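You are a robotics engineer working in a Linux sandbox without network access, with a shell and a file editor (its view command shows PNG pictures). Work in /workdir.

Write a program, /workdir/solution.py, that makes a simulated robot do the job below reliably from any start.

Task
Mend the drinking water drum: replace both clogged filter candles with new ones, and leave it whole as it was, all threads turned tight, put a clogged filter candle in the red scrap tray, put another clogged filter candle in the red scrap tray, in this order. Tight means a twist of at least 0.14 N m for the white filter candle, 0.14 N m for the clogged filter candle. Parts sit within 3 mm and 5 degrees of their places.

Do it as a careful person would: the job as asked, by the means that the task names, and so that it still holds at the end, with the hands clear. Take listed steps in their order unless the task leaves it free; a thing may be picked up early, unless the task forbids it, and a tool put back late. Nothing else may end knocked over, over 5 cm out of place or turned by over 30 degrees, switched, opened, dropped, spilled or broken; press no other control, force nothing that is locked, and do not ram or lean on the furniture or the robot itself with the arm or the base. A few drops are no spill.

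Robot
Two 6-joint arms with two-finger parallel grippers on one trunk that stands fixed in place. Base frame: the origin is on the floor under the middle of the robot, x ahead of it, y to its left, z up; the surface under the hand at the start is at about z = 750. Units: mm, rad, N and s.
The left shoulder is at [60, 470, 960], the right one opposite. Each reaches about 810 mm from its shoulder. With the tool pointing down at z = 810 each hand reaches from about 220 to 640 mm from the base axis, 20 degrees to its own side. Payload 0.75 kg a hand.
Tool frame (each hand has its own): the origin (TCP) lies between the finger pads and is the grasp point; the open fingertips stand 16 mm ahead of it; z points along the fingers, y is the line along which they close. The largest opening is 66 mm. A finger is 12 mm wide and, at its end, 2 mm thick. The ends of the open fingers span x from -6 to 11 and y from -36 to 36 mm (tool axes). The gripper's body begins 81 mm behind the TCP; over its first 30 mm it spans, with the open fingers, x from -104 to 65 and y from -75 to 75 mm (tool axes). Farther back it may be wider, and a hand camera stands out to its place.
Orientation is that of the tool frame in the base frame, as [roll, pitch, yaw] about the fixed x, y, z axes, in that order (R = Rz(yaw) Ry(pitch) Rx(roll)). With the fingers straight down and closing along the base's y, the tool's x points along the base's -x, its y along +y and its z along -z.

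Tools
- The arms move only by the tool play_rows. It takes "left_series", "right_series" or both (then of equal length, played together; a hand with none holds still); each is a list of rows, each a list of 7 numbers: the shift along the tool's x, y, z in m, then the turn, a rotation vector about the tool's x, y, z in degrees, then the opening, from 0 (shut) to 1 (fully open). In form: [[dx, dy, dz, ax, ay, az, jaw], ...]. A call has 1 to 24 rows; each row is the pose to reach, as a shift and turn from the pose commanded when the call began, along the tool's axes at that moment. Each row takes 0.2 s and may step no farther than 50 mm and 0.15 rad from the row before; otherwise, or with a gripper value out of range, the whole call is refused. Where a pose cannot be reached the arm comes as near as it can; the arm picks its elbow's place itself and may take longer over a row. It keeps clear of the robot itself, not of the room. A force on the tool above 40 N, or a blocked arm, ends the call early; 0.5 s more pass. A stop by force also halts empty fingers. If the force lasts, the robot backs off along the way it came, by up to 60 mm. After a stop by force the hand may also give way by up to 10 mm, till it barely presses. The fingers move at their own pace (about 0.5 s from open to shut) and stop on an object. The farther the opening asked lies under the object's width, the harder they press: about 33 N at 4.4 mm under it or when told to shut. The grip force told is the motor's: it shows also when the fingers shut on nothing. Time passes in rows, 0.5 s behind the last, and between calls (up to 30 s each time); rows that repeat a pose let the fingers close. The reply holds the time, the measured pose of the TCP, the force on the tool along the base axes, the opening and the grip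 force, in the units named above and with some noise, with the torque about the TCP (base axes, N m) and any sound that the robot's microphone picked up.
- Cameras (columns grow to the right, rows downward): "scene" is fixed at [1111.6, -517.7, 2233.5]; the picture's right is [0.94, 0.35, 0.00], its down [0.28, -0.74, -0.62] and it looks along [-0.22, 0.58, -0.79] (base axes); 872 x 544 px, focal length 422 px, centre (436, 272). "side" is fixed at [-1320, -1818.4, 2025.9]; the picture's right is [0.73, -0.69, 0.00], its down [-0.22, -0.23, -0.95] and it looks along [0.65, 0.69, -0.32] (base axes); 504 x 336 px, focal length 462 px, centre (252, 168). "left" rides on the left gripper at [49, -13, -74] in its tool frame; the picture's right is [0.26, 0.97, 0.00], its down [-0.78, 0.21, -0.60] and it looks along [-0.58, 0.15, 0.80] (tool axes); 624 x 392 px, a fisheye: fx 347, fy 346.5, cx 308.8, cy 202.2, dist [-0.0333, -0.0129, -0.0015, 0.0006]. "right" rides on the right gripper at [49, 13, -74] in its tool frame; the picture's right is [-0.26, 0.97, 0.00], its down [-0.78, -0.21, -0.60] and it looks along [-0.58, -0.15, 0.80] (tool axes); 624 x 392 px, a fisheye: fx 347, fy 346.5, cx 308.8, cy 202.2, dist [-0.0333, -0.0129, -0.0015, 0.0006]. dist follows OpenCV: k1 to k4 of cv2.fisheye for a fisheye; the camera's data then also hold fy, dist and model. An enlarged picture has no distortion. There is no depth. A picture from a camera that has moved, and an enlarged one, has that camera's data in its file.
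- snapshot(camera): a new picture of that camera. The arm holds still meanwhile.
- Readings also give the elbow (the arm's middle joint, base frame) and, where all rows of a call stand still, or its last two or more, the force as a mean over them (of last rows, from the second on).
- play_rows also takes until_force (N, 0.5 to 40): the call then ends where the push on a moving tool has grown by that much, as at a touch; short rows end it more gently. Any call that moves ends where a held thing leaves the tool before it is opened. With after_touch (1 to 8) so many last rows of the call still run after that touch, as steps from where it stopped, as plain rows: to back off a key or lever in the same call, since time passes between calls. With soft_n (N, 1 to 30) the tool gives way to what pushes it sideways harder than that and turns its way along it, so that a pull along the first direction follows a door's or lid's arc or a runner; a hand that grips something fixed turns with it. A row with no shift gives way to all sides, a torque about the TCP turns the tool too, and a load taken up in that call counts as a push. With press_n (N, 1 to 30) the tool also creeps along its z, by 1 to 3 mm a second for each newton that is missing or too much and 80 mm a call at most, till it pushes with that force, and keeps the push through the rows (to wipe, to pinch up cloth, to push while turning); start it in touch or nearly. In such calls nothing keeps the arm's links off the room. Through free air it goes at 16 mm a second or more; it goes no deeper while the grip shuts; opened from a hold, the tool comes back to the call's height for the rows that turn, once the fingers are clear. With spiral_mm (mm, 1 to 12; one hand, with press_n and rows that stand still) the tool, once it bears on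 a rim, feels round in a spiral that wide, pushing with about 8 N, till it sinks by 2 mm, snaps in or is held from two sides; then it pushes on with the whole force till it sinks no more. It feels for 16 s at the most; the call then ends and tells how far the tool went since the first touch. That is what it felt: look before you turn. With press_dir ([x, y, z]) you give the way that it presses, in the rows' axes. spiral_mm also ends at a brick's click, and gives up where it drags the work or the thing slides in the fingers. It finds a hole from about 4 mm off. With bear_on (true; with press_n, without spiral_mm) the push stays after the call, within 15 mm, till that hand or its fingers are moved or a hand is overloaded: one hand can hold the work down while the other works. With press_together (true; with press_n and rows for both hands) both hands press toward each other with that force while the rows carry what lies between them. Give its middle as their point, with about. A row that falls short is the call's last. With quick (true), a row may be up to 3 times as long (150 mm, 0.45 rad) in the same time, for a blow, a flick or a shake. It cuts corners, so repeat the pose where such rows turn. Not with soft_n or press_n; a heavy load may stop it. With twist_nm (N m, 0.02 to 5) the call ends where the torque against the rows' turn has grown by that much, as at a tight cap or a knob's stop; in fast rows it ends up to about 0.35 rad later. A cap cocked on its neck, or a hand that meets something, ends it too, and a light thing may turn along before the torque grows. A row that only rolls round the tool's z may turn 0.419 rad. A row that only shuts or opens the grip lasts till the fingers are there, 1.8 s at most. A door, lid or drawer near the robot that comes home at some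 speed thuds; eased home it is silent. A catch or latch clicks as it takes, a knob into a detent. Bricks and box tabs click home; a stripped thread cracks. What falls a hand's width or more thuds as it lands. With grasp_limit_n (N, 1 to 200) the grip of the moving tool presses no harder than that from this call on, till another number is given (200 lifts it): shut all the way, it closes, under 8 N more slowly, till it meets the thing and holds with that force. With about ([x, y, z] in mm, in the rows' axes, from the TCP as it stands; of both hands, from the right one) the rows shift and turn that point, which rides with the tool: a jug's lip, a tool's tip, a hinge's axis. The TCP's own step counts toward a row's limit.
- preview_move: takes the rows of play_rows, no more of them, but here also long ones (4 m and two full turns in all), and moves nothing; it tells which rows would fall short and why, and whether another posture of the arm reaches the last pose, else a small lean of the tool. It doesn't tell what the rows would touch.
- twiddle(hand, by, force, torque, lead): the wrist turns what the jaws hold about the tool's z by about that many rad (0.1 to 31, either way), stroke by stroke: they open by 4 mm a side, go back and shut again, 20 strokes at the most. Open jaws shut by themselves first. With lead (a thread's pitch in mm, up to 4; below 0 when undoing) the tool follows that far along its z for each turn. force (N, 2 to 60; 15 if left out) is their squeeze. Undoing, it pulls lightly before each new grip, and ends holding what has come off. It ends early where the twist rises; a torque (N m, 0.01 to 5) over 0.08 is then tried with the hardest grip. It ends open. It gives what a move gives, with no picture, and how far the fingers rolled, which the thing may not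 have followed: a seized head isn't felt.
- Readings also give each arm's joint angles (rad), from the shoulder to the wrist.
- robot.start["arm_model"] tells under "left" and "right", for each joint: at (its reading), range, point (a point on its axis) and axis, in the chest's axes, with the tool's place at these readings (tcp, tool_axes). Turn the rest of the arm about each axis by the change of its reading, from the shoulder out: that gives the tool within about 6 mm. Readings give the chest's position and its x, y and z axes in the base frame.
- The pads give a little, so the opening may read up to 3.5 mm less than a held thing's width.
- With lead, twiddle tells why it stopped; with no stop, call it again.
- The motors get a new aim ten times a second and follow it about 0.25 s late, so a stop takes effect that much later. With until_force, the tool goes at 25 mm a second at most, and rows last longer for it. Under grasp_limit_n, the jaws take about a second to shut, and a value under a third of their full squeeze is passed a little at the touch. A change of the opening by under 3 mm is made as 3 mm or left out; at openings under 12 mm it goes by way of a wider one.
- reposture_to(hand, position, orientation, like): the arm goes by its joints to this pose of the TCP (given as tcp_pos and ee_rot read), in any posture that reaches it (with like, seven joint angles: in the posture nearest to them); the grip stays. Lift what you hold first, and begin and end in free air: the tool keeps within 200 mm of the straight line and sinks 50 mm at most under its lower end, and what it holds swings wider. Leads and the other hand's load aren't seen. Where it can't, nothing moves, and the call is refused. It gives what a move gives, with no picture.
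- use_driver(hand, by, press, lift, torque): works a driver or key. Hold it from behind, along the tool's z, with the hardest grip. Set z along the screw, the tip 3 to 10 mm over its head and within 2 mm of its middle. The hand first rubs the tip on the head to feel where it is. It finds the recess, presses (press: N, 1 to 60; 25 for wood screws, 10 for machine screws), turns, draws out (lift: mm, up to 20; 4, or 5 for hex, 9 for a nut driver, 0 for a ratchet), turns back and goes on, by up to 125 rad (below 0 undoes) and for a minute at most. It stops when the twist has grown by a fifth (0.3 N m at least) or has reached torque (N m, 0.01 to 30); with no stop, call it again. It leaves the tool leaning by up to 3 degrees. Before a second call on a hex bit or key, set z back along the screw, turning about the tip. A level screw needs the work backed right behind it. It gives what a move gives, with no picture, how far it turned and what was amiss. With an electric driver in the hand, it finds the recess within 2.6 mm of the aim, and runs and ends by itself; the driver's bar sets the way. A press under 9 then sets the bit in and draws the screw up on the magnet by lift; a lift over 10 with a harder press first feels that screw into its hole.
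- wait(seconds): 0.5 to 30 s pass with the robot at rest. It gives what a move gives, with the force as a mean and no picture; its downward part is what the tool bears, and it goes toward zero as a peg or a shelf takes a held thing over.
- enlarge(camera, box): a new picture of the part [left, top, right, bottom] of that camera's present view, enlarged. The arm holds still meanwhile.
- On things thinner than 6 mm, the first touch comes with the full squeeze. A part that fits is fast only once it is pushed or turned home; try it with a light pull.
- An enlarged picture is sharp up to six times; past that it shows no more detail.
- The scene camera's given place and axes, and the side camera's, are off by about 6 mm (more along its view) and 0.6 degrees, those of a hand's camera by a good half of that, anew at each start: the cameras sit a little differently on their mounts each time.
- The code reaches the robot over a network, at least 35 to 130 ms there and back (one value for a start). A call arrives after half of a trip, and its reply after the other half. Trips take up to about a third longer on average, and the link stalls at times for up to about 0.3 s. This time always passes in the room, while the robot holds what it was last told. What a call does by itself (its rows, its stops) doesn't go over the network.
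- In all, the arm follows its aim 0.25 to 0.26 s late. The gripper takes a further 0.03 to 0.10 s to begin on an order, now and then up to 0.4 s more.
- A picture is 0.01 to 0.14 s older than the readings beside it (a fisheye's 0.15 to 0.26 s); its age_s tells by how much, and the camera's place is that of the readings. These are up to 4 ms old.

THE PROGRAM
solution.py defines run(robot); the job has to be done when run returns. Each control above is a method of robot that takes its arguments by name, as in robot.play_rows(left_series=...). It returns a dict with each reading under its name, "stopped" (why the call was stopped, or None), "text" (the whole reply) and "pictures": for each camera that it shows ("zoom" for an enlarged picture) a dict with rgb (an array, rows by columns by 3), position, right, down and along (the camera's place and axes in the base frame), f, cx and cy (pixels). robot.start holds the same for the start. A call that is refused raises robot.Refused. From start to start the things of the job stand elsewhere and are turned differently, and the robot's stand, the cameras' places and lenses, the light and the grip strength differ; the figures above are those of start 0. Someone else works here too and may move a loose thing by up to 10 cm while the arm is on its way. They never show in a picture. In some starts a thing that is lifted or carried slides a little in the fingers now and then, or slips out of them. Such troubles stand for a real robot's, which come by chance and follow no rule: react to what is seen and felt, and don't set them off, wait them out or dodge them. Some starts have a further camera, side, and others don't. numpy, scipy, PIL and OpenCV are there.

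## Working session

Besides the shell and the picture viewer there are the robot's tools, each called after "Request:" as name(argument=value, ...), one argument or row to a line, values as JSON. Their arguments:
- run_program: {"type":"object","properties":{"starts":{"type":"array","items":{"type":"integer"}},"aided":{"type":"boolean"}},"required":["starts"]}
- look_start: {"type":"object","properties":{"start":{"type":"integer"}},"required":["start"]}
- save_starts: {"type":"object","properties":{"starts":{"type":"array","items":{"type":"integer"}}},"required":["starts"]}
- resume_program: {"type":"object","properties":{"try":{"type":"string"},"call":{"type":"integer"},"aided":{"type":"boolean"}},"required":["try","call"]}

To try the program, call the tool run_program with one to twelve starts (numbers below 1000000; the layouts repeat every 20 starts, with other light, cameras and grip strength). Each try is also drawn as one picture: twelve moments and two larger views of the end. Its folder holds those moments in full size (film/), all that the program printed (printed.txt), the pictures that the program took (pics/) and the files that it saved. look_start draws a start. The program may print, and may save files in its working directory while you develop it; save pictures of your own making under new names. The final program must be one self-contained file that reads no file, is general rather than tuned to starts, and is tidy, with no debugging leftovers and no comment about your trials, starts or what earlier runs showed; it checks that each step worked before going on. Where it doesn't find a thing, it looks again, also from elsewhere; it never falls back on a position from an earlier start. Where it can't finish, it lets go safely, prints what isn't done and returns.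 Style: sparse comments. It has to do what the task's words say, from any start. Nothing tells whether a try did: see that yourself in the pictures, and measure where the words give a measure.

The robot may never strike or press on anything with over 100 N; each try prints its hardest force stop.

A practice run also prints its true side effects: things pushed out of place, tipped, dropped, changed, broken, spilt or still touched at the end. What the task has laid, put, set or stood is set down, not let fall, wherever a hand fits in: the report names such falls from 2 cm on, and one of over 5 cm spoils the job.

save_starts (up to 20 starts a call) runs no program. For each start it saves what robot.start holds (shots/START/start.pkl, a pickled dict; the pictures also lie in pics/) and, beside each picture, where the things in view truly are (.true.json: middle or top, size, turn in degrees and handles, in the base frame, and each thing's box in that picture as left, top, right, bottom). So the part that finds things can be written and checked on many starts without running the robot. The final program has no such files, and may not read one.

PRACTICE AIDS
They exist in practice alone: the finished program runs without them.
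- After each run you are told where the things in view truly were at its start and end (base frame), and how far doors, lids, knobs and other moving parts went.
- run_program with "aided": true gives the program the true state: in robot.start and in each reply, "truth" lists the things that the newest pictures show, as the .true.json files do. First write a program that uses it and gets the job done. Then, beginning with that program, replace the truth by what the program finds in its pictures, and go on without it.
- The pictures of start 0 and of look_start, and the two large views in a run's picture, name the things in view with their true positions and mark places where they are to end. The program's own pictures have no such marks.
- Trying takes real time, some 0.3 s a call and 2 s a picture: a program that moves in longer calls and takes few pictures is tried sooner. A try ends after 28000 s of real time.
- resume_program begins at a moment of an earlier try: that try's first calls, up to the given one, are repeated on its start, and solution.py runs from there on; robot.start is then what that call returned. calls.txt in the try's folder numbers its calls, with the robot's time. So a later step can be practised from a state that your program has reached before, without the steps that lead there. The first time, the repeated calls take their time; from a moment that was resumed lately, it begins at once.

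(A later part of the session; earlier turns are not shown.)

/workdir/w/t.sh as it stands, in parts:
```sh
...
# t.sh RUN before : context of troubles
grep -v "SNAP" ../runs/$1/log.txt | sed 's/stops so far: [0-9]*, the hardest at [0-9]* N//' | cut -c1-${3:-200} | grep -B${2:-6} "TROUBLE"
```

View /workdir/runs/013_start8/film.png

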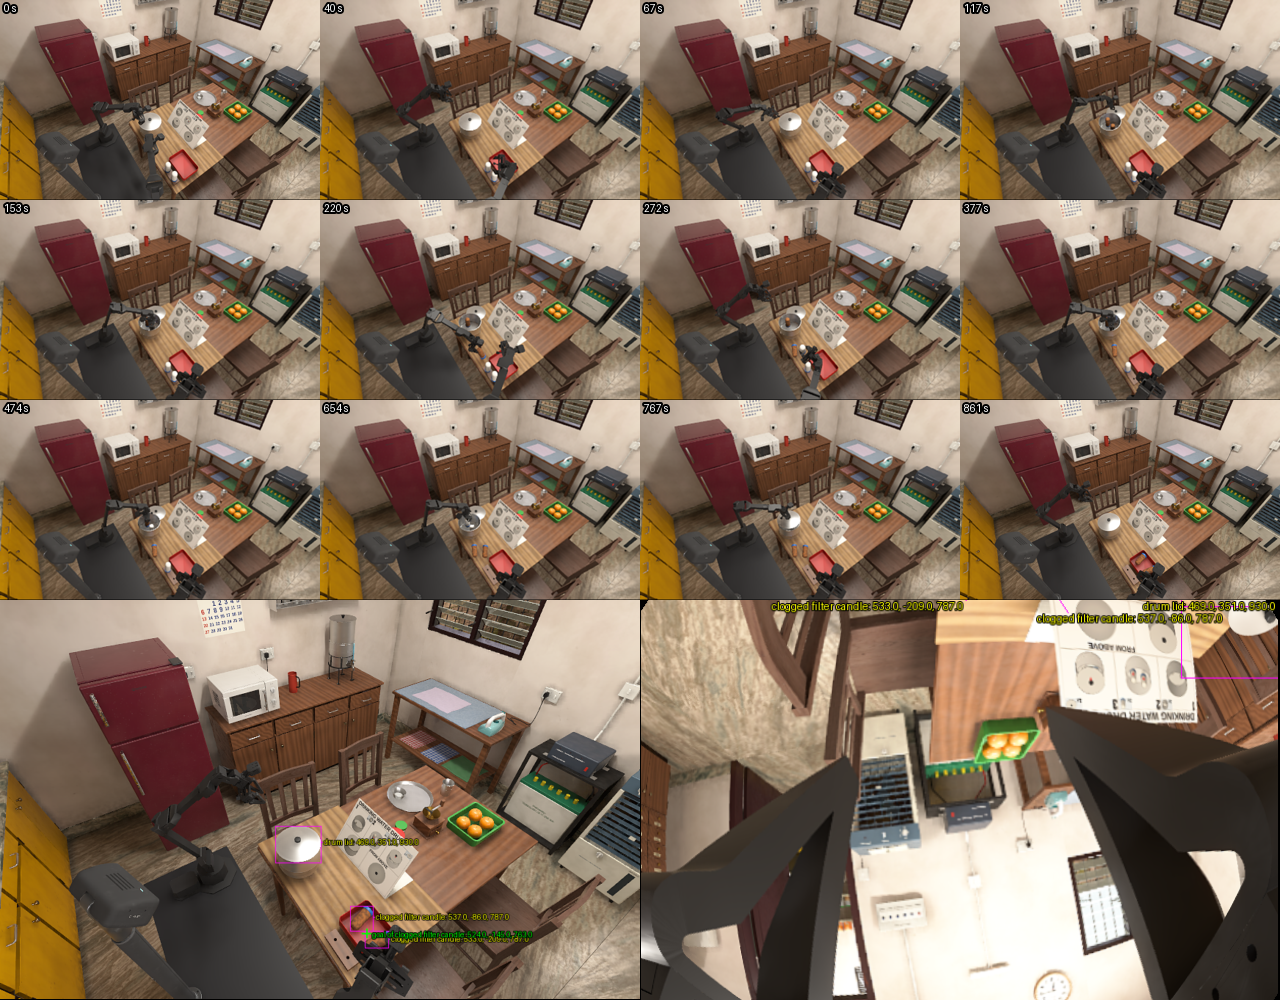

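```bash
cd /workdir/w && sed -n 131,380p ../runs/013_start8/log.txt | sed 's/stops so far: [0-9]*, the hardest at [0-9]* N//' | cut -c1-190
```

```text
== take_out [0] try 0 t129.7
     plan [ 0.38  0.33  1.41 -0.    1.4   1.8 ] [476. 302. 890.] [ 0. -0. -1.]
#81 t138.0 close_on.grip l 2 [476.9, 344.8, 1091.4] q [0.17 0.4  0.94 0.29 1.95 0.65] F [6.5, -1.3, 6.1] Mz -0.11 w 65.9
#82 t139.7 go.jump l 0 [476.1, 300.4, 969.2] q [0.35 0.34 1.42 0.09 1.4  1.83] F [19.4, -5.2, 1.4] Mz -0.07 w 65.9
#83 SNAP l close_on.see drum[660,525,780]y-90t0 whit[385,-95,826]y-90t0 whit[385,-185,826]y-90t0 clog[480,400,849]y-90t0 clog[480,300,849]y-90t0 DRUM[480,350,838]y-90t0 filt[796,144,892]y-90
     track drum 0.79/432 [476.8 351.  835.6] tilt 0.6 yaw 89.5 err [-3.2  1.  -2.4] moved [-0.5 -0.1 -2.4] 
#84 t141.2 close_on.move l 3 [474.4, 296.4, 929.0] q [0.35 0.36 1.53 0.1  1.24 1.81] F [3.1, -1.1, 6.3] Mz -0.02 w 65.9
#85 SNAP l close_on.see drum[660,525,780]y-90t0 whit[385,-95,826]y-90t0 whit[385,-185,826]y-90t0 clog[480,400,849]y-90t0 clog[480,300,849]y-90t0 DRUM[480,350,838]y-90t0 filt[796,144,892]y-90
     track drum 0.75/401 [476.9 353.2 836.9] tilt 0.4 yaw 90.0 err [-3.1  3.2 -1.1] moved [ 0.4  1.9 -1.1] 
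#86 t142.5 close_on.move l 2 [477.9, 303.9, 931.3] q [0.34 0.36 1.52 0.09 1.25 1.83] F [-17.1, 4.9, -4.0] Mz 0.04 w 65.9
#87 SNAP l close_on.see drum[660,525,780]y-90t0 whit[385,-95,826]y-90t0 whit[385,-185,826]y-90t0 clog[480,400,849]y-90t0 clog[480,300,849]y-90t0 DRUM[480,350,838]y-90t0 filt[796,144,892]y-90
     track drum 0.78/450 [477.1 350.4 837.7] tilt 0.5 yaw 88.9 err [-2.9  0.4 -0.3] moved [ 0.4 -2.3 -0.3] 
#88 t144.4 close_on.move l 5 [476.6, 299.4, 889.4] q [0.35 0.41 1.58 0.1  1.14 1.79] F [3.1, -0.4, 6.9] Mz -0.03 w 65.9
#89 t145.6 shut.grip l 2 [476.9, 299.3, 888.4] q [0.35 0.41 1.59 0.1  1.13 1.79] F [0.8, 1.8, 7.1] Mz 0.12 w 45.6
#90 t146.6 turn.press l 2 [477.0, 299.4, 888.0] q [0.35 0.41 1.59 0.1  1.13 1.78] F [17.6, -5.9, 26.4] Mz -0.21 w 45.6
#91 t147.9 turn.roll l 4 [477.1, 299.5, 888.1] q [0.35 0.41 1.59 0.1  1.13 1.98] F [10.5, -2.4, 23.5] Mz -0.33 w 45.6
     turn True undone 0.2
#92 SNAP l loosen.see drum[660,525,780]y-90t0 whit[385,-95,826]y-90t0 whit[385,-185,826]y-90t0 clog[479,400,849]y-91t0 clog[478,300,849]y-79t0 DRUM[478,350,838]y-91t0 filt[796,144,892]y-90t0
     track drum 0.72/268 [475.5 352.7 837.2] tilt 0.2 yaw 88.2 err [-2.5  2.7 -0.8] moved [-1.7  1.7 -0.8] 
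#93 t149.2 turn.press l 2 [476.8, 299.6, 888.1] q [0.35 0.41 1.59 0.1  1.12 1.99] F [21.3, -7.1, 24.5] Mz -0.44 w 45.6
#94 t151.2 turn.roll l 7 [477.2, 300.1, 888.5] q [0.35 0.4  1.6  0.1  1.11 2.94] F [14.0, -4.1, 19.7] Mz -0.1 w 45.6
#95 t152.2 turn.press l 2 [474.6, 300.5, 888.9] q [0.35 0.4  1.6  0.1  1.13 2.94] F [-2.8, 1.0, -5.9] Mz -0.03 w 45.6
#96 t153.4 turn.grip l 2 [473.8, 299.7, 889.0] q [0.35 0.4  1.6  0.1  1.13 2.95] F [4.4, -0.4, -2.0] Mz -0.04 w 57.5
#97 t157.1 turn.roll l 15 [473.3, 298.7, 889.2] q [ 0.35  0.4   1.6   0.1   1.13 -2.94] F [-2.7, 0.7, -2.8] Mz 0.08 w 57.5
#98 t158.8 shut.grip l 2 [473.2, 299.5, 889.3] q [ 0.35  0.4   1.6   0.1   1.13 -2.95] F [-5.5, 1.2, -0.7] Mz 0.04 w 45.6
#99 t159.7 turn.press l 2 [473.8, 299.7, 888.5] q [ 0.35  0.4   1.6   0.1   1.13 -2.95] F [13.4, -4.2, 25.7] Mz -0.14 w 45.6
#100 t160.9 turn.roll l 3 [473.8, 299.7, 888.6] q [ 0.35  0.4   1.6   0.1   1.13 -2.62] F [5.8, -1.3, 23.7] Mz -0.19 w 45.6
     turn True undone 1.48
#101 t164.3 turn.roll l 14 [473.6, 299.7, 889.6] q [0.35 0.4  1.6  0.1  1.13 2.94] F [4.6, -1.6, 24.8] Mz -0.13 w 45.6
#102 t165.3 turn.press l 2 [473.2, 299.8, 890.3] q [0.35 0.4  1.6  0.1  1.13 2.94] F [-6.7, 2.3, -7.4] Mz -0.01 w 45.6
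#103 t166.5 turn.grip l 2 [472.8, 298.6, 890.5] q [0.35 0.4  1.6  0.1  1.13 2.94] F [6.4, -1.5, 0.0] Mz -0.09 w 57.5
#104 t170.2 turn.roll l 15 [473.4, 299.6, 890.8] q [ 0.35  0.4   1.6   0.1   1.14 -2.94] F [2.0, -0.3, -0.9] Mz -0.01 w 57.5
#105 t171.9 shut.grip l 2 [473.6, 299.5, 890.8] q [ 0.35  0.4   1.6   0.1   1.13 -2.95] F [-5.0, 1.8, 0.4] Mz 0.04 w 45.6
#106 t175.5 turn.roll l 15 [474.6, 298.1, 892.3] q [0.35 0.4  1.59 0.1  1.13 2.93] F [1.4, -1.3, 0.2] Mz -0.05 w 45.6
#107 t176.5 turn.press l 2 [474.6, 298.0, 892.3] q [0.35 0.4  1.59 0.1  1.13 2.95] F [4.6, -3.7, 0.3] Mz -0.02 w 45.6
#108 t177.6 turn.grip l 2 [474.6, 297.2, 892.3] q [0.35 0.4  1.59 0.1  1.13 2.95] F [5.3, -2.9, 0.3] Mz -0.07 w 57.5
#109 t181.2 turn.roll l 15 [475.1, 298.4, 892.9] q [ 0.35  0.4   1.59  0.1   1.13 -2.94] F [1.1, -0.7, -0.5] Mz 0.0 w 57.5
#110 t182.4 shut.grip l 2 [475.0, 298.2, 893.0] q [ 0.35  0.4   1.59  0.1   1.13 -2.95] F [-4.5, 0.5, -0.6] Mz 0.04 w 45.6
#111 t186.0 turn.roll l 15 [475.9, 297.4, 893.9] q [0.35 0.4  1.59 0.1  1.13 2.93] F [-1.9, -0.2, 0.7] Mz 0.02 w 45.6
#112 t187.0 turn.press l 2 [475.8, 297.4, 894.0] q [0.35 0.39 1.59 0.1  1.13 2.94] F [-8.9, 1.2, -3.1] Mz -0.02 w 45.6
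#113 t188.2 turn.grip l 2 [476.6, 296.6, 894.7] q [0.35 0.39 1.59 0.1  1.13 2.94] F [2.5, -2.2, -0.6] Mz -0.09 w 57.5
#114 t191.9 turn.roll l 15 [476.4, 297.9, 894.5] q [ 0.35  0.39  1.59  0.1   1.13 -2.95] F [-1.3, 0.0, -2.0] Mz 0.01 w 57.5
#115 t193.5 shut.grip l 2 [476.3, 297.6, 894.6] q [ 0.35  0.39  1.59  0.1   1.13 -2.95] F [-4.8, 1.9, -0.8] Mz 0.0 w 45.6
#116 t197.2 turn.roll l 15 [476.8, 297.1, 895.7] q [0.35 0.39 1.59 0.1  1.13 2.93] F [-5.0, 1.1, -0.2] Mz 0.06 w 45.6
#117 t198.1 turn.press l 2 [476.1, 297.5, 895.7] q [0.35 0.39 1.59 0.1  1.14 2.94] F [-2.0, 0.0, 0.0] Mz -0.11 w 45.6
#118 t199.3 turn.grip l 2 [476.3, 297.3, 896.0] q [0.35 0.39 1.59 0.1  1.14 2.94] F [-1.0, -1.0, -1.3] Mz -0.05 w 57.5
#119 t202.9 turn.roll l 15 [477.6, 297.7, 896.7] q [ 0.35  0.39  1.59  0.1   1.13 -2.94] F [-2.9, 1.3, -3.4] Mz 0.05 w 57.5
#120 t204.6 shut.grip l 2 [477.4, 297.4, 896.7] q [ 0.35  0.39  1.59  0.1   1.14 -2.95] F [6.8, -1.2, 0.2] Mz 0.0 w 45.6
#121 t207.6 turn.roll l 12 [475.5, 298.2, 897.2] q [0.35 0.39 1.58 0.1  1.15 1.88] F [8.5, -2.5, 3.5] Mz -0.08 w 45.6
     turn True undone 29.52
#122 t209.0 take_out.move l 4 [475.5, 297.8, 912.5] q [0.35 0.38 1.55 0.1  1.2  1.9 ] F [-1.4, 0.4, -11.1] Mz 0.04 w 45.6
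#123 SNAP l logged.take_out drum[660,525,780]y-90t0 whit[385,-95,826]y-90t0 whit[385,-185,826]y-90t0 clog[477,397,849]y-90t0 clog[477,299,871]y165t2 DRUM[477,347,838]y-90t0 filt[796,144,892]
     track drum 0.81/178 [474.  349.  837.8] tilt 0.2 yaw 88.6 err [-3.   2.  -0.2] moved [-1.3 -3.5 -0.2] 
     plan [0.39 0.3  1.21 0.01 1.62 1.87] [473. 295. 891.] [ 0.01 -0.01 -1.  ]
#124 t211.9 take_out.move l 10 [473.9, 291.8, 1043.4] q [0.36 0.31 1.22 0.1  1.6  1.86] F [-19.3, 7.9, -11.9] Mz 0.08 w 45.6
== lay_aside ['clogged0'] try 0 t211.9
#125 SNAP l fetch.hand_over drum[660,525,780]y-90t0 whit[385,-95,826]y-90t0 whit[385,-185,826]y-90t0 clog[476,293,1002]y162t2 DRUM[477,347,838]y-90t0 filt[796,144,892]y-90t0
     track clogged0 0.79/129 [ 471.9  295.5 1002.1] tilt 2.7 err [-4.1  2.5  0.1] moved [-0.1 -3.3  1.2] 
#126 t215.0 go.jump l 0 [450.0, 303.0, 1138.3] q [0.36 0.1  1.21 0.1  1.6  1.87] F [11.3, -5.8, 3.4] Mz -0.01 w 45.6
#127 t217.4 go.jump l 0 [394.1, 52.3, 898.1] q [ 0.85  0.39  1.7   0.23  0.51 -0.26] F [3.3, -2.3, 3.9] Mz -0.09 w 45.6
#128 t218.4 hand_over.press l 2 [392.9, 51.3, 898.1] q [ 0.85  0.39  1.7   0.24  0.52 -0.27] F [-2.3, 3.0, -4.7] Mz -0.02 w 45.6
     plan [0.74 0.8  0.87 0.53 1.38 1.71] [399.  27. 859.] [-0.26  0.44 -0.86]
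#129 t220.0 go.jump r 0 [441.7, -184.7, 1153.6] q [0.52 0.16 1.13 0.3  1.44 0.86] F [-13.0, -8.0, -8.2] Mz 0.11 w 65.9
#130 t221.5 go.jump r 0 [421.7, -4.2, 930.1] q [0.72 0.81 0.85 0.6  1.39 1.71] F [-17.5, -15.8, -2.4] Mz 0.13 w 65.9
#131 SNAP r close_on.see drum[660,525,780]y-90t0 whit[385,-95,826]y-90t0 whit[385,-185,826]y-90t0 clog[399,29,854]y20t24 red[523,-135,786]y-90t0 DRUM[477,347,838]y-90t0 filt[796,144,892]y-90
     track clogged0 0.84/117 [395.1  28.5 853.4] tilt 23.5 err [-3.9 -0.5 -0.6] moved [-1.8  0.1 -9.1] 
#132 t222.8 close_on.move r 3 [426.7, -14.2, 901.7] q [0.67 0.81 0.99 0.73 1.29 1.54] F [21.2, 16.1, -2.9] Mz 0.23 w 65.9
#133 t223.8 close_on.move r 2 [415.2, 5.7, 897.2] q [0.71 0.82 0.99 0.74 1.24 1.57] F [0.2, -1.1, 4.2] Mz 0.28 w 65.9
#134 SNAP r close_on.see drum[660,525,780]y-90t0 whit[385,-95,826]y-90t0 whit[385,-185,826]y-90t0 clog[398,29,854]y20t24 red[523,-135,786]y-90t0 DRUM[477,347,838]y-90t0 filt[796,144,892]y-90
     track clogged0 0.88/150 [395.9  27.1 855.6] tilt 23.5 err [-2.1 -1.9  1.6] moved [ 0.6 -1.2  2.1] 
#135 t225.6 close_on.move r 5 [402.4, 28.2, 860.0] q [0.76 0.89 0.99 0.75 1.16 1.54] F [-13.8, -13.4, 1.8] Mz 0.18 w 65.9
#136 t227.3 shut.grip r 2 [402.7, 28.7, 859.5] q [0.76 0.89 0.99 0.75 1.16 1.53] F [-15.5, -16.7, 1.8] Mz -0.08 w 44.0
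#137 t228.2 release.press l 2 [393.0, 51.2, 898.4] q [ 0.86  0.39  1.7   0.23  0.51 -0.27] F [0.7, -1.1, -2.1] Mz 0.02 w 45.6
#138 t229.4 release.grip l 2 [393.3, 51.3, 898.6] q [ 0.86  0.39  1.7   0.23  0.51 -0.27] F [-2.7, 3.9, -4.5] Mz 0.05 w 57.5
#139 t231.2 release.move l 6 [374.3, 80.8, 958.6] q [ 0.84  0.2   1.77  0.2   0.63 -0.22] F [11.3, -13.9, -2.4] Mz 0.06 w 57.5
#140 t233.0 go.jump l 0 [331.9, 377.8, 1285.8] q [ 0.26 -0.48  1.4   0.09  1.49  0.02] F [0.4, -2.1, -9.3] Mz -0.02 w 57.5
#141 SNAP r lay_aside.lay drum[660,525,780]y-90t0 whit[385,-95,826]y-90t0 whit[385,-185,826]y-90t0 clog[398,29,851]y20t24 red[523,-135,786]y-90t0 DRUM[477,347,838]y-90t0 filt[796,144,892]y-9
     track clogged0 0.81/131 [395.4  27.4 853. ] tilt 23.4 err [-2.6 -1.6  2. ] moved [1.3 0.3 0.9] 
     plan [ 1.07  0.94  0.79  0.02  0.88 -0.04] [368.  91. 843.] [ 0.23  0.45 -0.86]
REFUSED reposture_to it found no way there; nothing moved
#142 t238.9 jump.jump r 0 [404.3, 74.4, 910.0] q [0.91 0.83 0.87 0.39 1.03 0.74] F [15.4, 18.8, -4.0] Mz 0.1 w 44.0
#143 t240.4 jump.jump r 0 [388.6, 125.7, 1005.9] q [ 1.04  0.74  0.79  0.09  0.88 -0.07] F [16.4, 29.4, 2.3] Mz 0.0 w 44.0
#144 t241.5 go.jump r 0 [384.6, 117.6, 857.9] q [ 1.05  0.95  0.79  0.08  0.89 -0.03] F [-11.2, -20.6, -2.9] Mz -0.02 w 44.0
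#145 SNAP r lay_aside.lay drum[660,525,780]y-90t0 whit[385,-95,826]y-90t0 whit[385,-185,826]y-90t0 clog[380,116,856]y151t88 DRUM[477,347,838]y-90t0 red[523,-135,786]y-90t0 filt[796,144,892]y
     track clogged0 0.86/129 [377.8 114.1 858. ] tilt 88.6 err [-2.2 -1.9  2. ] moved [0.  0.2 0.1] 
#146 t243.0 lower.move r 4 [388.6, 119.2, 796.1] q [ 1.04  1.04  0.84  0.09  0.74 -0.05] F [1.8, 3.4, 3.6] Mz 0.02 w 44.0
#147 t244.6 lower.move r 5 [390.6, 120.8, 785.6] q [ 1.04  1.06  0.84  0.1   0.7  -0.06] F [-8.4, -12.8, 7.7] Mz 0.03 w 44.0
#148 t245.6 release.press r 2 [391.0, 120.6, 785.2] q [ 1.04  1.06  0.85  0.1   0.7  -0.07] F [-1.2, 0.3, -3.7] Mz -0.03 w 44.0
#149 t246.8 release.grip r 2 [392.8, 119.6, 785.5] q [ 1.04  1.06  0.85  0.11  0.7  -0.08] F [5.1, 10.9, -2.9] Mz -0.02 w 57.0
#150 t248.6 release.move r 6 [377.5, 89.4, 853.3] q [ 1.03  0.8   1.13  0.12  0.66 -0.09] F [13.3, 22.2, -4.4] Mz 0.06 w 57.0
#151 SNAP r lay.see drum[660,525,780]y-90t0 whit[385,-95,826]y-90t0 whit[385,-185,826]y-90t0 clog[385,119,783]y152t92 DRUM[477,347,838]y-90t0 red[523,-135,786]y-90t0 filt[796,144,892]y-90t0
     track clogged0 0.83/117 [382.4 119.1 783.1] tilt 86.6 err [-2.6  0.1  0.1] moved [ 1.7  1.7 -1.1] 
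== put_in [0] try 0 t248.6
     plan [0.37 0.19 2.61 2.31 0.8  0.29] [ 382. -186.  883.] [ 0.44  0.74 -0.5 ]
#152 t251.2 close_on.grip r 2 [377.5, 89.2, 853.7] q [ 1.03  0.8   1.13  0.12  0.66 -0.09] F [9.7, 17.2, -4.2] Mz 0.02 w 65.9
#153 t254.6 go.jump r 0 [348.4, -65.8, 1073.8] q [0.69 0.03 1.86 1.24 0.73 0.12] F [10.3, 10.4, 0.0] Mz -0.07 w 65.9
#154 t255.8 go.jump r 0 [368.2, -219.3, 989.7] q [ 0.31 -0.1   2.33  1.5   0.8   0.4 ] F [11.5, 5.2, -3.4] Mz -0.15 w 65.9
#155 t257.1 go.jump r 0 [315.4, -334.2, 926.2] q [-0.05 -0.26  2.79  1.75  0.86  0.68] F [11.2, 0.3, -6.9] Mz -0.07 w 65.9
#156 t258.6 go.jump r 0 [362.9, -254.3, 865.5] q [0.35 0.18 2.62 2.39 0.8  0.26] F [-7.2, -5.4, 4.5] Mz 0.19 w 65.9
#157 SNAP r close_on.see drum[660,525,780]y-90t0 whit[385,-95,826]y-90t0 whit[385,-185,826]y-90t0 clog[385,119,783]y152t92 red[523,-135,786]y-90t0
     track new0 0.78/116 [ 384.4 -182.7  827.5] tilt 1.1 err [-0.6  2.3  1.5] moved [2.5 3.1 0.4] 
#158 t260.0 close_on.move r 3 [382.8, -225.8, 849.4] q [0.42 0.31 2.51 2.46 0.81 0.24] F [-5.5, -3.7, 8.4] Mz -0.02 w 65.9
#159 SNAP r close_on.see drum[660,525,780]y-90t0 whit[385,-95,826]y-90t0 whit[385,-185,826]y-90t0 clog[385,119,783]y152t92 red[523,-135,786]y-90t0
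     track new0 0.81/150 [ 383.9 -184.2  828.6] tilt 1.2 err [-1.1  0.8  2.6] moved [-0.5 -1.5  1.1] 
#160 t261.8 close_on.move r 5 [400.5, -195.3, 824.8] q [0.5  0.44 2.39 2.56 0.81 0.21] F [-6.6, -5.9, 7.6] Mz 0.17 w 65.9
#161 t262.8 close_on.move r 2 [401.8, -195.9, 824.6] q [0.5  0.44 2.39 2.57 0.8  0.2 ] F [-0.8, -1.6, -6.8] Mz 0.13 w 65.9
#162 t263.7 close_on.move r 2 [402.3, -196.9, 824.7] q [0.49 0.44 2.39 2.56 0.81 0.23] F [-0.1, -0.5, -11.0] Mz -0.1 w 65.9
#163 t264.7 close_on.move r 2 [399.7, -193.4, 826.0] q [0.5  0.44 2.39 2.55 0.81 0.21] F [0.4, -0.9, -9.9] Mz -0.07 w 65.9
#164 t265.7 close_on.move r 2 [404.3, -195.6, 828.3] q [0.49 0.44 2.39 2.57 0.81 0.2 ] F [2.3, 2.1, -10.1] Mz -0.03 w 65.9
#165 t266.8 shut.grip r 2 [404.1, -195.3, 829.1] q [0.49 0.44 2.39 2.56 0.81 0.2 ] F [0.1, 2.2, -1.2] Mz -0.14 w 44.3
#166 t268.6 pick_up.move r 6 [401.6, -194.6, 886.5] q [0.49 0.22 2.4  2.4  0.65 0.43] F [-0.5, -0.5, -13.4] Mz 0.06 w 43.7
#167 SNAP r fetch.hand_over drum[660,525,780]y-90t0 whit[385,-95,826]y-90t0 whit[385,-188,882]y-88t2 clog[477,397,849]y-90t0 clog[385,119,783]y152t92 red[523,-135,786]y-90t0
     track new0 0.84/132 [ 383.6 -187.3  884.8] tilt 1.9 err [-1.4  0.7  2.8] moved [ 1.3 -2.   0.7] 
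#168 t270.4 go.jump r 0 [407.8, -193.0, 975.0] q [0.49 0.02 2.4  2.39 0.65 0.42] F [5.5, 0.9, -9.1] Mz 0.01 w 43.7
#169 t272.2 go.jump r 0 [390.6, -21.2, 1029.7] q [0.64 0.36 1.65 1.49 0.94 1.07] F [-10.9, -7.8, -2.0] Mz -0.33 w 43.7
#170 t274.0 go.jump r 0 [406.5, 33.2, 986.3] q [0.79 0.7  0.89 0.6  1.23 1.7 ] F [-16.1, -17.6, -6.1] Mz -0.13 w 43.7
#171 t275.0 go.jump r 0 [406.0, 31.6, 873.0] q [0.79 0.89 0.88 0.59 1.22 1.7 ] F [-7.1, -8.1, 1.5] Mz 0.14 w 43.7
#172 t276.0 hand_over.move r 2 [401.9, 27.3, 864.4] q [0.79 0.9  0.9  0.6  1.23 1.68] F [1.7, 3.5, 1.5] Mz -0.08 w 43.7
#173 t276.9 hand_over.move r 2 [406.8, 29.9, 869.9] q [0.79 0.9  0.89 0.61 1.22 1.67] F [-1.4, -1.1, -5.1] Mz 0.24 w 43.7
#174 t277.9 hand_over.press r 2 [407.2, 30.4, 870.8] q [0.79 0.9  0.88 0.61 1.23 1.67] F [-11.9, -13.0, -3.6] Mz -0.16 w 43.7
     plan [ 0.87  0.21  1.71  0.12  0.71 -0.25] [392.  46. 902.] [ 0.26 -0.43 -0.87]
#175 t278.9 close_on.grip l 2 [328.4, 380.8, 1292.0] q [ 0.26 -0.48  1.39  0.09  1.5   0.02] F [4.1, 0.8, 5.7] Mz -0.11 w 65.6
#176 t280.6 go.jump l 0 [376.2, 80.3, 971.0] q [ 0.83  0.2   1.71  0.23  0.7  -0.27] F [1.4, -1.7, 5.9] Mz -0.08 w 65.6
#177 SNAP l close_on.see drum[660,525,780]y-90t0 whit[385,-95,826]y-90t0 whit[406,30,865]y-23t30 clog[477,397,849]y-90t0 clog[385,119,783]y152t92 red[523,-135,786]y-90t0 DRUM[477,347,838]y-9
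     track new0 0.68/96 [400.2  28.3 864.9] tilt 30.0 err [-5.8 -1.7 -0.1] moved [-2.1 -0.6 -1.8] 
#178 t282.0 close_on.move l 3 [383.3, 67.4, 940.3] q [ 0.85  0.28  1.7   0.2   0.64 -0.22] F [-9.9, 12.5, -0.4] Mz -0.07 w 65.6
#179 SNAP l close_on.see drum[660,525,780]y-90t0 whit[385,-95,826]y-90t0 whit[406,30,866]y-23t30 clog[477,397,849]y-90t0 clog[385,119,783]y152t92 red[523,-135,786]y-90t0 DRUM[477,347,838]y-9
     track new0 0.74/124 [401.9  28.7 869.4] tilt 30.2 err [-4.1 -1.3  3.4] moved [1.4 0.1 3.8] 
#180 t283.3 close_on.move l 2 [386.0, 71.7, 940.6] q [ 0.83  0.28  1.7   0.23  0.66 -0.27] F [-2.2, 1.9, -4.9] Mz 0.03 w 65.6
#181 t284.2 close_on.move l 2 [387.6, 70.2, 942.1] q [ 0.84  0.28  1.7   0.21  0.65 -0.24] F [-2.4, 3.6, -6.0] Mz -0.06 w 65.6
#182 t285.2 close_on.move l 2 [386.5, 68.2, 943.3] q [ 0.84  0.28  1.7   0.22  0.64 -0.23] F [-1.7, 3.3, -7.4] Mz -0.06 w 65.6
#183 SNAP l close_on.see drum[660,525,780]y-90t0 whit[385,-95,826]y-90t0 whit[406,30,866]y-23t30 clog[477,397,849]y-90t0 clog[385,119,783]y152t92 red[523,-135,786]y-90t0 DRUM[477,347,838]y-9
     track new0 0.73/122 [402.1  28.8 870.2] tilt 30.2 err [-3.9 -1.2  4.2] moved [0.1 0.1 0.8] 
#184 t287.0 close_on.move l 5 [399.6, 51.4, 906.8] q [ 0.84  0.39  1.65  0.24  0.57 -0.27] F [-9.0, 12.3, 0.3] Mz -0.04 w 65.6
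#185 t288.0 close_on.move l 2 [398.8, 48.7, 906.8] q [ 0.85  0.4   1.65  0.22  0.57 -0.24] F [-11.3, 13.0, -0.8] Mz 0.04 w 65.6
#186 t288.9 close_on.move l 2 [402.1, 50.7, 905.7] q [ 0.84  0.4   1.64  0.21  0.57 -0.24] F [-13.3, 13.1, -1.1] Mz 0.08 w 65.6
#187 t289.9 close_on.move l 2 [401.3, 51.5, 905.1] q [ 0.84  0.4   1.64  0.22  0.57 -0.26] F [10.6, -12.7, -4.0] Mz 0.05 w 65.6
#188 t290.9 close_on.move l 2 [400.6, 52.0, 906.2] q [ 0.84  0.4   1.65  0.22  0.58 -0.27] F [11.4, -13.4, -4.0] Mz 0.02 w 65.6
#189 t292.1 shut.grip l 2 [399.4, 53.0, 905.6] q [ 0.84  0.39  1.65  0.22  0.58 -0.27] F [9.4, -10.6, -0.2] Mz -0.05 w 45.6
#190 t293.1 release.press r 2 [407.6, 31.3, 871.0] q [0.79 0.9  0.88 0.61 1.22 1.66] F [-6.1, -4.8, -1.7] Mz -0.08 w 43.7
#191 t294.2 release.grip r 2 [408.7, 30.7, 871.2] q [0.78 0.9  0.88 0.61 1.22 1.66] F [-4.2, -3.2, -1.2] Mz -0.15 w 57.8
#192 t296.0 release.move r 6 [426.0, -2.3, 925.2] q [0.72 0.81 0.86 0.59 1.35 1.69] F [2.4, 2.5, -7.6] Mz -0.16 w 57.8
#193 t300.0 go.jump r 0 [437.0, -25.3, 969.8] q [0.68 0.76 0.81 0.59 1.45 1.71] F [1.2, 2.6, -6.9] Mz -0.13 w 57.8
#194 t301.4 go.jump r 0 [441.8, -200.1, 1172.0] q [0.48 0.15 1.1  0.33 1.49 0.83] F [15.5, 7.9, 8.9] Mz -0.05 w 57.8
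#195 t302.8 go.jump r 0 [333.9, -378.1, 1284.2] q [ 0.28 -0.46  1.39  0.06  1.51 -0.02] F [7.4, 2.8, 9.6] Mz 0.04 w 57.8
#196 SNAP l put_in.see drum[660,525,780]y-90t0 whit[385,-95,826]y-90t0 whit[406,32,866]y-23t29 clog[477,397,849]y-90t0 clog[385,119,783]y152t92 red[523,-135,786]y-90t0 DRUM[477,347,838]y-90t
     track new0 0.76/127 [402.5  31.3 869.2] tilt 29.9 err [-3.5 -0.7  3.2] moved [-0.3  1.9 -2.3] 
     plan [ 0.39  0.3   1.21 -0.    1.62  1.8 ] [474. 299. 891.] [ 0. -0. -1.]
#197 t306.6 go.jump l 0 [452.5, 307.8, 1141.8] q [0.35 0.1  1.19 0.08 1.62 1.82] F [19.0, -8.5, 8.8] Mz 0.03 w 45.6
#198 t307.6 go.jump l 0 [474.3, 297.0, 1043.0] q [0.36 0.3  1.22 0.08 1.61 1.83] F [3.6, -1.3, 4.8] Mz -0.07 w 45.6
#199 SNAP l put_in.see drum[660,525,780]y-90t0 whit[385,-95,826]y-90t0 whit[476,296,996]y116t2 clog[477,397,849]y-90t0 clog[385,119,783]y152t92 DRUM[477,347,838]y-90t0 filt[796,144,892]y-90t
     track drum 0.66/156 [472.1 348.3 831.3] tilt 0.2 yaw 88.6 err [-4.9  1.3 -6.7] moved [-1.6 -0.8 -6.7] 
     track new0 0.78/131 [471.5 297.8 997. ] tilt 2.8 err [-4.5  1.8  1. ] moved [-0.2 -2.  -3.5] 
#200 t311.0 put_in.move l 11 [470.6, 296.8, 905.4] q [0.39 0.39 1.56 0.04 1.21 1.87] F [8.7, -3.0, 17.6] Mz -0.04 w 45.6
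#201 t312.0 put_in.move l 2 [470.7, 296.7, 905.4] q [0.39 0.39 1.56 0.04 1.21 1.84] F [-4.7, 1.0, 10.8] Mz -0.01 w 45.6
#202 t313.0 put_in.move l 2 [471.1, 296.9, 905.4] q [0.38 0.39 1.55 0.04 1.21 1.84] F [-19.4, 3.9, 6.9] Mz -0.03 w 45.6
#203 SNAP l gauge.see drum[660,525,780]y-90t0 whit[385,-95,826]y-90t0 whit[472,298,860]y114t1 clog[477,397,849]y-90t0 clog[385,119,783]y152t92 DRUM[477,347,838]y-90t0 filt[796,144,892]y-90t0
     track drum 0.77/180 [472.9 347.9 837.4] tilt 0.4 yaw 89.9 err [-4.1  0.9 -0.6] moved [ 0.7  0.  -0.7] 
     track new0 0.72/130 [468.1 298.7 860.6] tilt 0.4 err [-3.9  0.7  0.6] moved [-0.1  0.5 -0.4] 
     gauge [ 5.1 11.9]
#204 t314.6 put_in.move l 2 [475.3, 300.1, 905.3] q [0.37 0.4  1.54 0.04 1.21 1.89] F [-17.0, 4.0, -2.9] Mz 0.05 w 45.6
#205 t315.5 put_in.move l 2 [474.4, 299.0, 910.4] q [0.38 0.39 1.53 0.03 1.23 1.86] F [3.4, -0.9, -8.6] Mz 0.04 w 45.6
#206 t316.5 put_in.move l 2 [474.4, 291.9, 912.4] q [0.39 0.39 1.54 0.05 1.21 1.86] F [19.5, -7.8, -2.0] Mz -0.03 w 45.6
#207 t317.5 put_in.move l 2 [475.6, 302.6, 912.8] q [0.37 0.38 1.54 0.02 1.23 1.89] F [-2.8, 0.2, -10.3] Mz 0.02 w 45.6
#208 t318.5 put_in.move l 2 [474.9, 297.2, 912.1] q [0.38 0.39 1.53 0.04 1.23 1.86] F [-15.0, 6.5, -2.4] Mz 0.0 w 45.6
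#209 SNAP l gauge.see drum[660,525,780]y-90t0 whit[385,-95,826]y-90t0 whit[476,298,867]y116t0 clog[477,397,849]y-90t0 clog[385,119,783]y152t92 DRUM[477,347,838]y-90t0 filt[796,144,892]y-90t0
     track drum 0.78/203 [473.6 349.5 837.6] tilt 0.2 yaw 89.9 err [-3.4  2.5 -0.4] moved [ 0.4  1.2 -0.4] 
     track new0 0.70/130 [472.8 300.5 867.1] tilt 0.4 err [-3.2  2.5  0.1] moved [ 0.  -0.  -0.1] 
     gauge [ 0.9 18.4]
#210 t320.8 put_in.move l 6 [475.0, 297.4, 900.5] q [0.38 0.4  1.55 0.03 1.19 1.88] F [6.5, -1.6, 13.2] Mz -0.05 w 45.6
#211 SNAP l gauge.see drum[660,525,780]y-90t0 whit[385,-95,826]y-90t0 whit[477,298,856]y116t0 clog[477,398,849]y-90t0 clog[385,119,783]y152t92 DRUM[477,348,838]y-90t0 filt[796,144,892]y-90t0
     track drum 0.78/178 [473.1 349.5 837.4] tilt 0.3 yaw 88.7 err [-3.9  1.5 -0.6] moved [-0.2  0.3 -0.6] 
     track new0 0.71/131 [472.5 299.5 855.8] tilt 0.5 err [-4.5  1.5 -0.2] moved [-0.  -0.2  0.1] 
     gauge [0.8 7.1]
#212 t322.3 turn.press l 2 [475.0, 297.5, 900.4] q [0.38 0.4  1.56 0.03 1.19 1.88] F [3.4, -1.0, 11.4] Mz -0.08 w 45.6
#213 t325.5 turn.roll l 13 [474.9, 297.4, 899.2] q [0.38 0.4  1.56 0.03 1.18 0.1 ] F [-3.9, 2.4, 3.3] Mz 0.03 w 45.9
     turn True undone 23.35
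#214 t326.3 put_in.roll l 1 [474.9, 297.4, 899.2] q [0.38 0.4  1.56 0.03 1.18 0.09] F [-2.2, 1.4, 5.1] Mz 0.02 w 45.9
#215 t327.3 release.press l 2 [474.8, 297.3, 899.4] q [0.38 0.4  1.56 0.03 1.18 0.1 ] F [-2.7, 2.4, -5.7] Mz -0.03 w 45.9
#216 t328.5 release.grip l 2 [475.2, 297.8, 899.7] q [0.38 0.4  1.56 0.02 1.18 0.1 ] F [-2.2, 1.2, -5.6] Mz 0.07 w 57.8
#217 t330.3 release.move l 6 [472.8, 290.8, 971.1] q [0.39 0.33 1.42 0.04 1.39 0.09] F [-1.1, 1.4, -9.2] Mz 0.0 w 57.8
== screw_home [0] try 0 t330.3
     plan [0.39 0.31 1.41 0.   1.42 1.8 ] [472. 300. 896.] [ 0. -0. -1.]
#218 t332.6 close_on.grip l 2 [473.1, 290.4, 972.7] q [0.39 0.33 1.42 0.04 1.39 0.08] F [0.7, 0.4, -7.9] Mz 0.03 w 65.9
#219 t334.7 go.jump l 0 [473.0, 298.2, 983.1] q [0.35 0.31 1.41 0.09 1.41 1.82] F [0.8, -1.0, -6.4] Mz -0.04 w 65.9
#220 SNAP l close_on.see drum[660,525,780]y-90t0 whit[385,-95,826]y-90t0 whit[477,298,855]y13t0 clog[477,398,849]y-90t0 clog[385,119,783]y152t92 DRUM[477,348,838]y-90t0 filt[796,144,892]y-90
     track drum 0.71/422 [474.  351.  837.6] tilt 0.3 yaw 89.2 err [-3.   3.  -0.4] moved [ 0.4  1.1 -0.4] 
#221 t336.9 close_on.move l 3 [472.9, 298.7, 942.3] q [0.35 0.33 1.52 0.09 1.27 1.83] F [3.2, -2.6, 6.3] Mz -0.08 w 65.9
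#222 t337.8 close_on.move l 2 [474.1, 300.6, 937.8] q [0.35 0.34 1.52 0.09 1.27 1.81] F [3.4, -1.5, 6.7] Mz 0.05 w 65.9
#223 SNAP l close_on.see drum[660,525,780]y-90t0 whit[385,-95,826]y-90t0 whit[477,298,855]y13t0 clog[477,398,849]y-90t0 clog[385,119,783]y152t92 DRUM[477,348,838]y-90t0 filt[796,144,892]y-90
     track drum 0.75/440 [472.3 348.7 837. ] tilt 0.5 yaw 90.2 err [-4.7  0.7 -1. ] moved [-1.4 -1.8 -1. ] 
#224 t339.8 close_on.move l 5 [473.2, 298.0, 895.5] q [0.35 0.39 1.59 0.1  1.15 1.84] F [4.3, -0.5, 5.9] Mz -0.05 w 65.9
#225 t341.3 shut.grip l 2 [472.8, 298.0, 893.7] q [0.35 0.39 1.59 0.1  1.14 1.84] F [-10.4, 4.3, 0.4] Mz 0.06 w 45.9
#226 t342.3 turn.press l 2 [472.9, 298.1, 893.4] q [0.35 0.39 1.59 0.1  1.14 1.84] F [8.0, -2.7, 13.7] Mz -0.06 w 45.9
#227 t345.3 turn.roll l 12 [471.7, 297.9, 891.8] q [ 0.36  0.4   1.6   0.1   1.14 -2.94] F [6.9, -2.7, 11.3] Mz 0.03 w 45.9
#228 t346.3 turn.press l 2 [471.6, 297.8, 892.0] q [ 0.36  0.4   1.6   0.1   1.14 -2.95] F [-4.9, 1.7, -5.8] Mz 0.08 w 45.9
#229 t347.5 turn.grip l 2 [471.2, 297.1, 892.2] q [ 0.36  0.4   1.6   0.1   1.14 -2.95] F [-4.3, 1.6, -2.2] Mz 0.0 w 57.0
#230 t351.1 turn.roll l 15 [471.3, 296.7, 892.7] q [0.36 0.39 1.59 0.1  1.14 2.94] F [4.8, -0.6, -0.7] Mz 0.02 w 57.0
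#231 t352.8 shut.grip l 2 [471.3, 296.9, 892.7] q [0.36 0.39 1.59 0.1  1.15 2.95] F [2.4, 0.5, -0.7] Mz -0.01 w 45.9
#232 t353.8 turn.press l 2 [471.5, 296.9, 892.3] q [0.36 0.4  1.6  0.1  1.14 2.95] F [14.7, -4.5, 17.2] Mz -0.13 w 45.9
#233 t357.5 turn.roll l 15 [470.0, 297.3, 890.2] q [ 0.36  0.4   1.6   0.1   1.14 -2.94] F [4.6, -3.1, 10.1] Mz 0.01 w 45.9
#234 t358.5 turn.press l 2 [469.6, 297.4, 890.5] q [ 0.36  0.4   1.6   0.1   1.14 -2.95] F [-7.4, 1.7, 0.0] Mz 0.02 w 45.9
#235 t359.7 turn.grip l 2 [469.0, 297.0, 890.7] q [ 0.36  0.4   1.6   0.1   1.15 -2.95] F [-6.9, 1.7, -3.4] Mz -0.02 w 57.0
#236 t363.3 turn.roll l 15 [470.3, 296.3, 891.6] q [0.36 0.4  1.6  0.1  1.15 2.93] F [5.2, -2.4, 0.1] Mz -0.02 w 57.0
#237 t365.0 shut.grip l 2 [470.4, 296.4, 891.5] q [0.36 0.4  1.6  0.1  1.14 2.95] F [3.9, -1.5, 0.0] Mz 0.0 w 45.9
#238 t365.9 turn.press l 2 [470.6, 296.4, 891.2] q [0.36 0.4  1.6  0.1  1.14 2.95] F [15.1, -4.9, 18.8] Mz -0.1 w 45.9
#239 t369.5 turn.roll l 15 [468.8, 297.1, 888.5] q [ 0.36  0.4   1.6   0.1   1.14 -2.93] F [1.0, -1.2, 10.1] Mz -0.04 w 45.6
#240 t370.6 turn.press l 2 [468.7, 297.0, 888.7] q [ 0.36  0.4   1.6   0.1   1.14 -2.95] F [-5.3, -0.1, -0.3] Mz 0.01 w 45.6
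#241 t371.6 turn.grip l 2 [468.4, 296.6, 889.0] q [ 0.36  0.4   1.6   0.1   1.15 -2.95] F [-5.7, 0.9, -3.8] Mz 0.03 w 57.8
#242 t375.2 turn.roll l 15 [468.7, 296.7, 889.1] q [0.36 0.4  1.6  0.1  1.15 2.94] F [3.3, -0.7, -0.3] Mz 0.01 w 57.8
#243 t376.9 shut.grip l 2 [468.6, 296.5, 889.2] q [0.36 0.4  1.6  0.1  1.15 2.95] F [-2.4, 1.3, -0.7] Mz 0.07 w 45.6
#244 t377.8 turn.press l 2 [468.8, 296.7, 888.8] q [0.36 0.4  1.6  0.1  1.14 2.95] F [11.7, -5.8, 17.5] Mz -0.08 w 45.6
#245 t381.2 turn.roll l 14 [467.2, 297.9, 885.9] q [ 0.36  0.4   1.61  0.1   1.14 -2.63] F [6.8, -3.7, 13.9] Mz -0.04 w 45.6
     turn True undone 1.22
#246 t382.2 turn.press l 2 [467.3, 298.0, 885.6] q [ 0.36  0.4   1.61  0.1   1.14 -2.65] F [15.1, -7.0, 27.5] Mz -0.13 w 45.6
#247 t385.0 turn.roll l 11 [467.0, 297.6, 885.5] q [ 0.36  0.4   1.61  0.1   1.14 -2.94] F [9.7, -5.2, 23.7] Mz -0.12 w 45.6
#248 t386.0 turn.press l 2 [466.8, 297.4, 885.9] q [ 0.36  0.4   1.61  0.1   1.14 -2.95] F [-3.7, 2.0, -0.1] Mz 0.07 w 45.6
#249 t387.1 turn.grip l 2 [466.8, 297.5, 886.0] q [ 0.36  0.4   1.61  0.1   1.14 -2.95] F [0.0, 0.4, -1.8] Mz 0.05 w 57.5
#250 t390.7 turn.roll l 15 [466.1, 297.4, 886.5] q [0.36 0.4  1.61 0.1  1.15 2.93] F [-7.3, 1.7, -2.8] Mz 0.0 w 57.5
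#251 t392.3 shut.grip l 2 [466.2, 297.3, 886.7] q [0.36 0.4  1.61 0.1  1.15 2.95] F [-4.1, 2.1, 0.9] Mz 0.06 w 45.6
#252 t393.3 turn.press l 2 [466.4, 297.5, 886.2] q [0.36 0.4  1.61 0.1  1.14 2.95] F [18.8, -7.8, 24.9] Mz -0.15 w 45.6
#253 t400.4 turn.roll l 24 [465.4, 297.3, 886.4] q [0.36 0.4  1.62 0.1  1.14 2.29] F [-5.9, 1.7, 0.3] Mz -0.15 w 45.6 stopped in row 24 (left hand): the torque grew by the amount asked; the 
     turn False undone 0.26
#254 t401.4 snug.press l 2 [465.3, 297.4, 886.2] q [0.36 0.4  1.62 0.1  1.14 2.29] F [15.0, -6.3, 15.6] Mz -0.23 w 45.6
#255 t402.1 snug.roll l 1 [465.3, 297.4, 886.2] q [0.36 0.4  1.62 0.1  1.14 2.29] F [15.3, -5.8, 17.5] Mz -0.12 w 45.6
#256 t402.9 snug.roll l 1 [465.2, 297.4, 886.2] q [0.36 0.4  1.62 0.1  1.14 2.29] F [7.6, -3.6, 15.4] Mz 0.03 w 45.6
#257 t403.7 snug.roll l 1 [465.2, 297.5, 886.2] q [0.36 0.4  1.62 0.1  1.14 2.29] F [7.4, -2.7, 14.3] Mz 0.14 w 45.6
#258 t404.5 snug.roll l 1 [465.2, 297.5, 886.2] q [0.36 0.4  1.62 0.1  1.14 2.28] F [4.2, -2.6, 14.0] Mz 0.17 w 45.6
#259 t405.2 snug.roll l 1 [465.2, 297.5, 886.2] q [0.36 0.4  1.62 0.1  1.14 2.27] F [3.5, -2.2, 13.1] Mz 0.19 w 45.6
#260 t406.0 snug.roll l 1 [465.2, 297.5, 886.2] q [0.36 0.4  1.62 0.1  1.14 2.25] F [3.4, -2.3, 13.6] Mz 0.16 w 45.6
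#261 t406.8 snug.roll l 1 [465.1, 297.5, 886.2] q [0.36 0.4  1.62 0.1  1.14 2.25] F [5.1, -3.8, 15.6] Mz 0.13 w 45.6
#262 t407.5 snug.roll l 1 [465.1, 297.5, 886.2] q [0.36 0.4  1.62 0.1  1.14 2.24] F [-0.2, -0.7, 14.1] Mz 0.18 w 45.6
#263 t408.3 snug.roll l 1 [465.1, 297.5, 886.2] q [0.36 0.4  1.62 0.1  1.14 2.23] F [-2.1, -0.8, 11.8] Mz 0.27 w 45.6
#264 t409.3 turn.press l 2 [465.1, 297.5, 886.1] q [0.36 0.4  1.62 0.1  1.14 2.23] F [12.7, -5.7, 19.9] Mz 0.11 w 45.6
#265 t411.3 turn.roll l 24 [464.7, 297.3, 886.3] q [0.36 0.39 1.62 0.1  1.14 2.1 ] F [-5.9, 2.0, 0.0] Mz 0.02 w 45.6 stopped in row 7 (left hand): the torque grew by the amount asked; the co
     turn False undone 0.13
#266 t412.3 snug.press l 2 [464.7, 297.5, 886.0] q [0.36 0.39 1.62 0.1  1.14 2.1 ] F [12.9, -5.9, 16.1] Mz -0.12 w 45.6
#267 t413.1 snug.roll l 1 [464.7, 297.5, 886.0] q [0.36 0.39 1.62 0.1  1.13 2.1 ] F [11.9, -6.2, 16.5] Mz 0.05 w 45.6
#268 t413.8 snug.roll l 1 [464.7, 297.5, 886.0] q [0.36 0.39 1.62 0.1  1.13 2.1 ] F [11.3, -5.5, 16.6] Mz 0.18 w 45.6
#269 t414.6 snug.roll l 1 [464.6, 297.5, 886.0] q [0.36 0.39 1.62 0.1  1.13 2.1 ] F [4.2, -3.5, 14.5] Mz 0.3 w 45.6
#270 t415.4 snug.roll l 1 [464.6, 297.6, 886.1] q [0.36 0.39 1.62 0.1  1.13 2.1 ] F [3.1, -3.0, 14.8] Mz 0.47 w 45.6
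#271 t416.1 snug.roll l 1 [464.6, 297.6, 886.0] q [0.36 0.39 1.62 0.1  1.13 2.09] F [14.6, -6.3, 20.3] Mz 0.51 w 45.6
#272 t416.9 snug.roll l 1 [464.6, 297.6, 886.0] q [0.36 0.39 1.62 0.1  1.13 2.09] F [6.5, -2.5, 14.6] Mz 0.11 w 45.6
#273 t417.9 release.press l 2 [464.7, 297.7, 887.3] q [0.36 0.39 1.62 0.1  1.14 2.09] F [-11.8, 4.8, -11.1] Mz 0.09 w 45.6
#274 t419.3 release.grip l 2 [465.6, 298.0, 888.1] q [0.36 0.39 1.62 0.1  1.14 2.09] F [-4.6, 1.0, -6.9] Mz 0.0 w 57.5
#275 t421.1 release.move l 6 [466.8, 298.5, 966.9] q [0.36 0.3  1.49 0.1  1.34 2.09] F [-0.9, -0.2, -10.2] Mz 0.01 w 57.5
#276 SNAP l gauge.see drum[660,525,780]y-90t0 whit[385,-95,826]y-90t0 whit[465,299,849]y112t0 clog[472,399,849]y-94t0 clog[385,119,783]y152t92 DRUM[468,349,838]y-94t0 filt[796,144,892]y-90t0
     track drum 0.76/324 [463.8 350.1 837.7] tilt 0.3 yaw 85.8 err [-4.2  1.1 -0.3] moved [-8.6  1.2 -0.3] 
     track new0 0.73/98 [460.7 300.5 848.2] tilt 0.4 err [-4.3  1.5 -0.8] moved [-11.7   1.8  -0.2] 
     gauge [ 0.6 -0.7]
```

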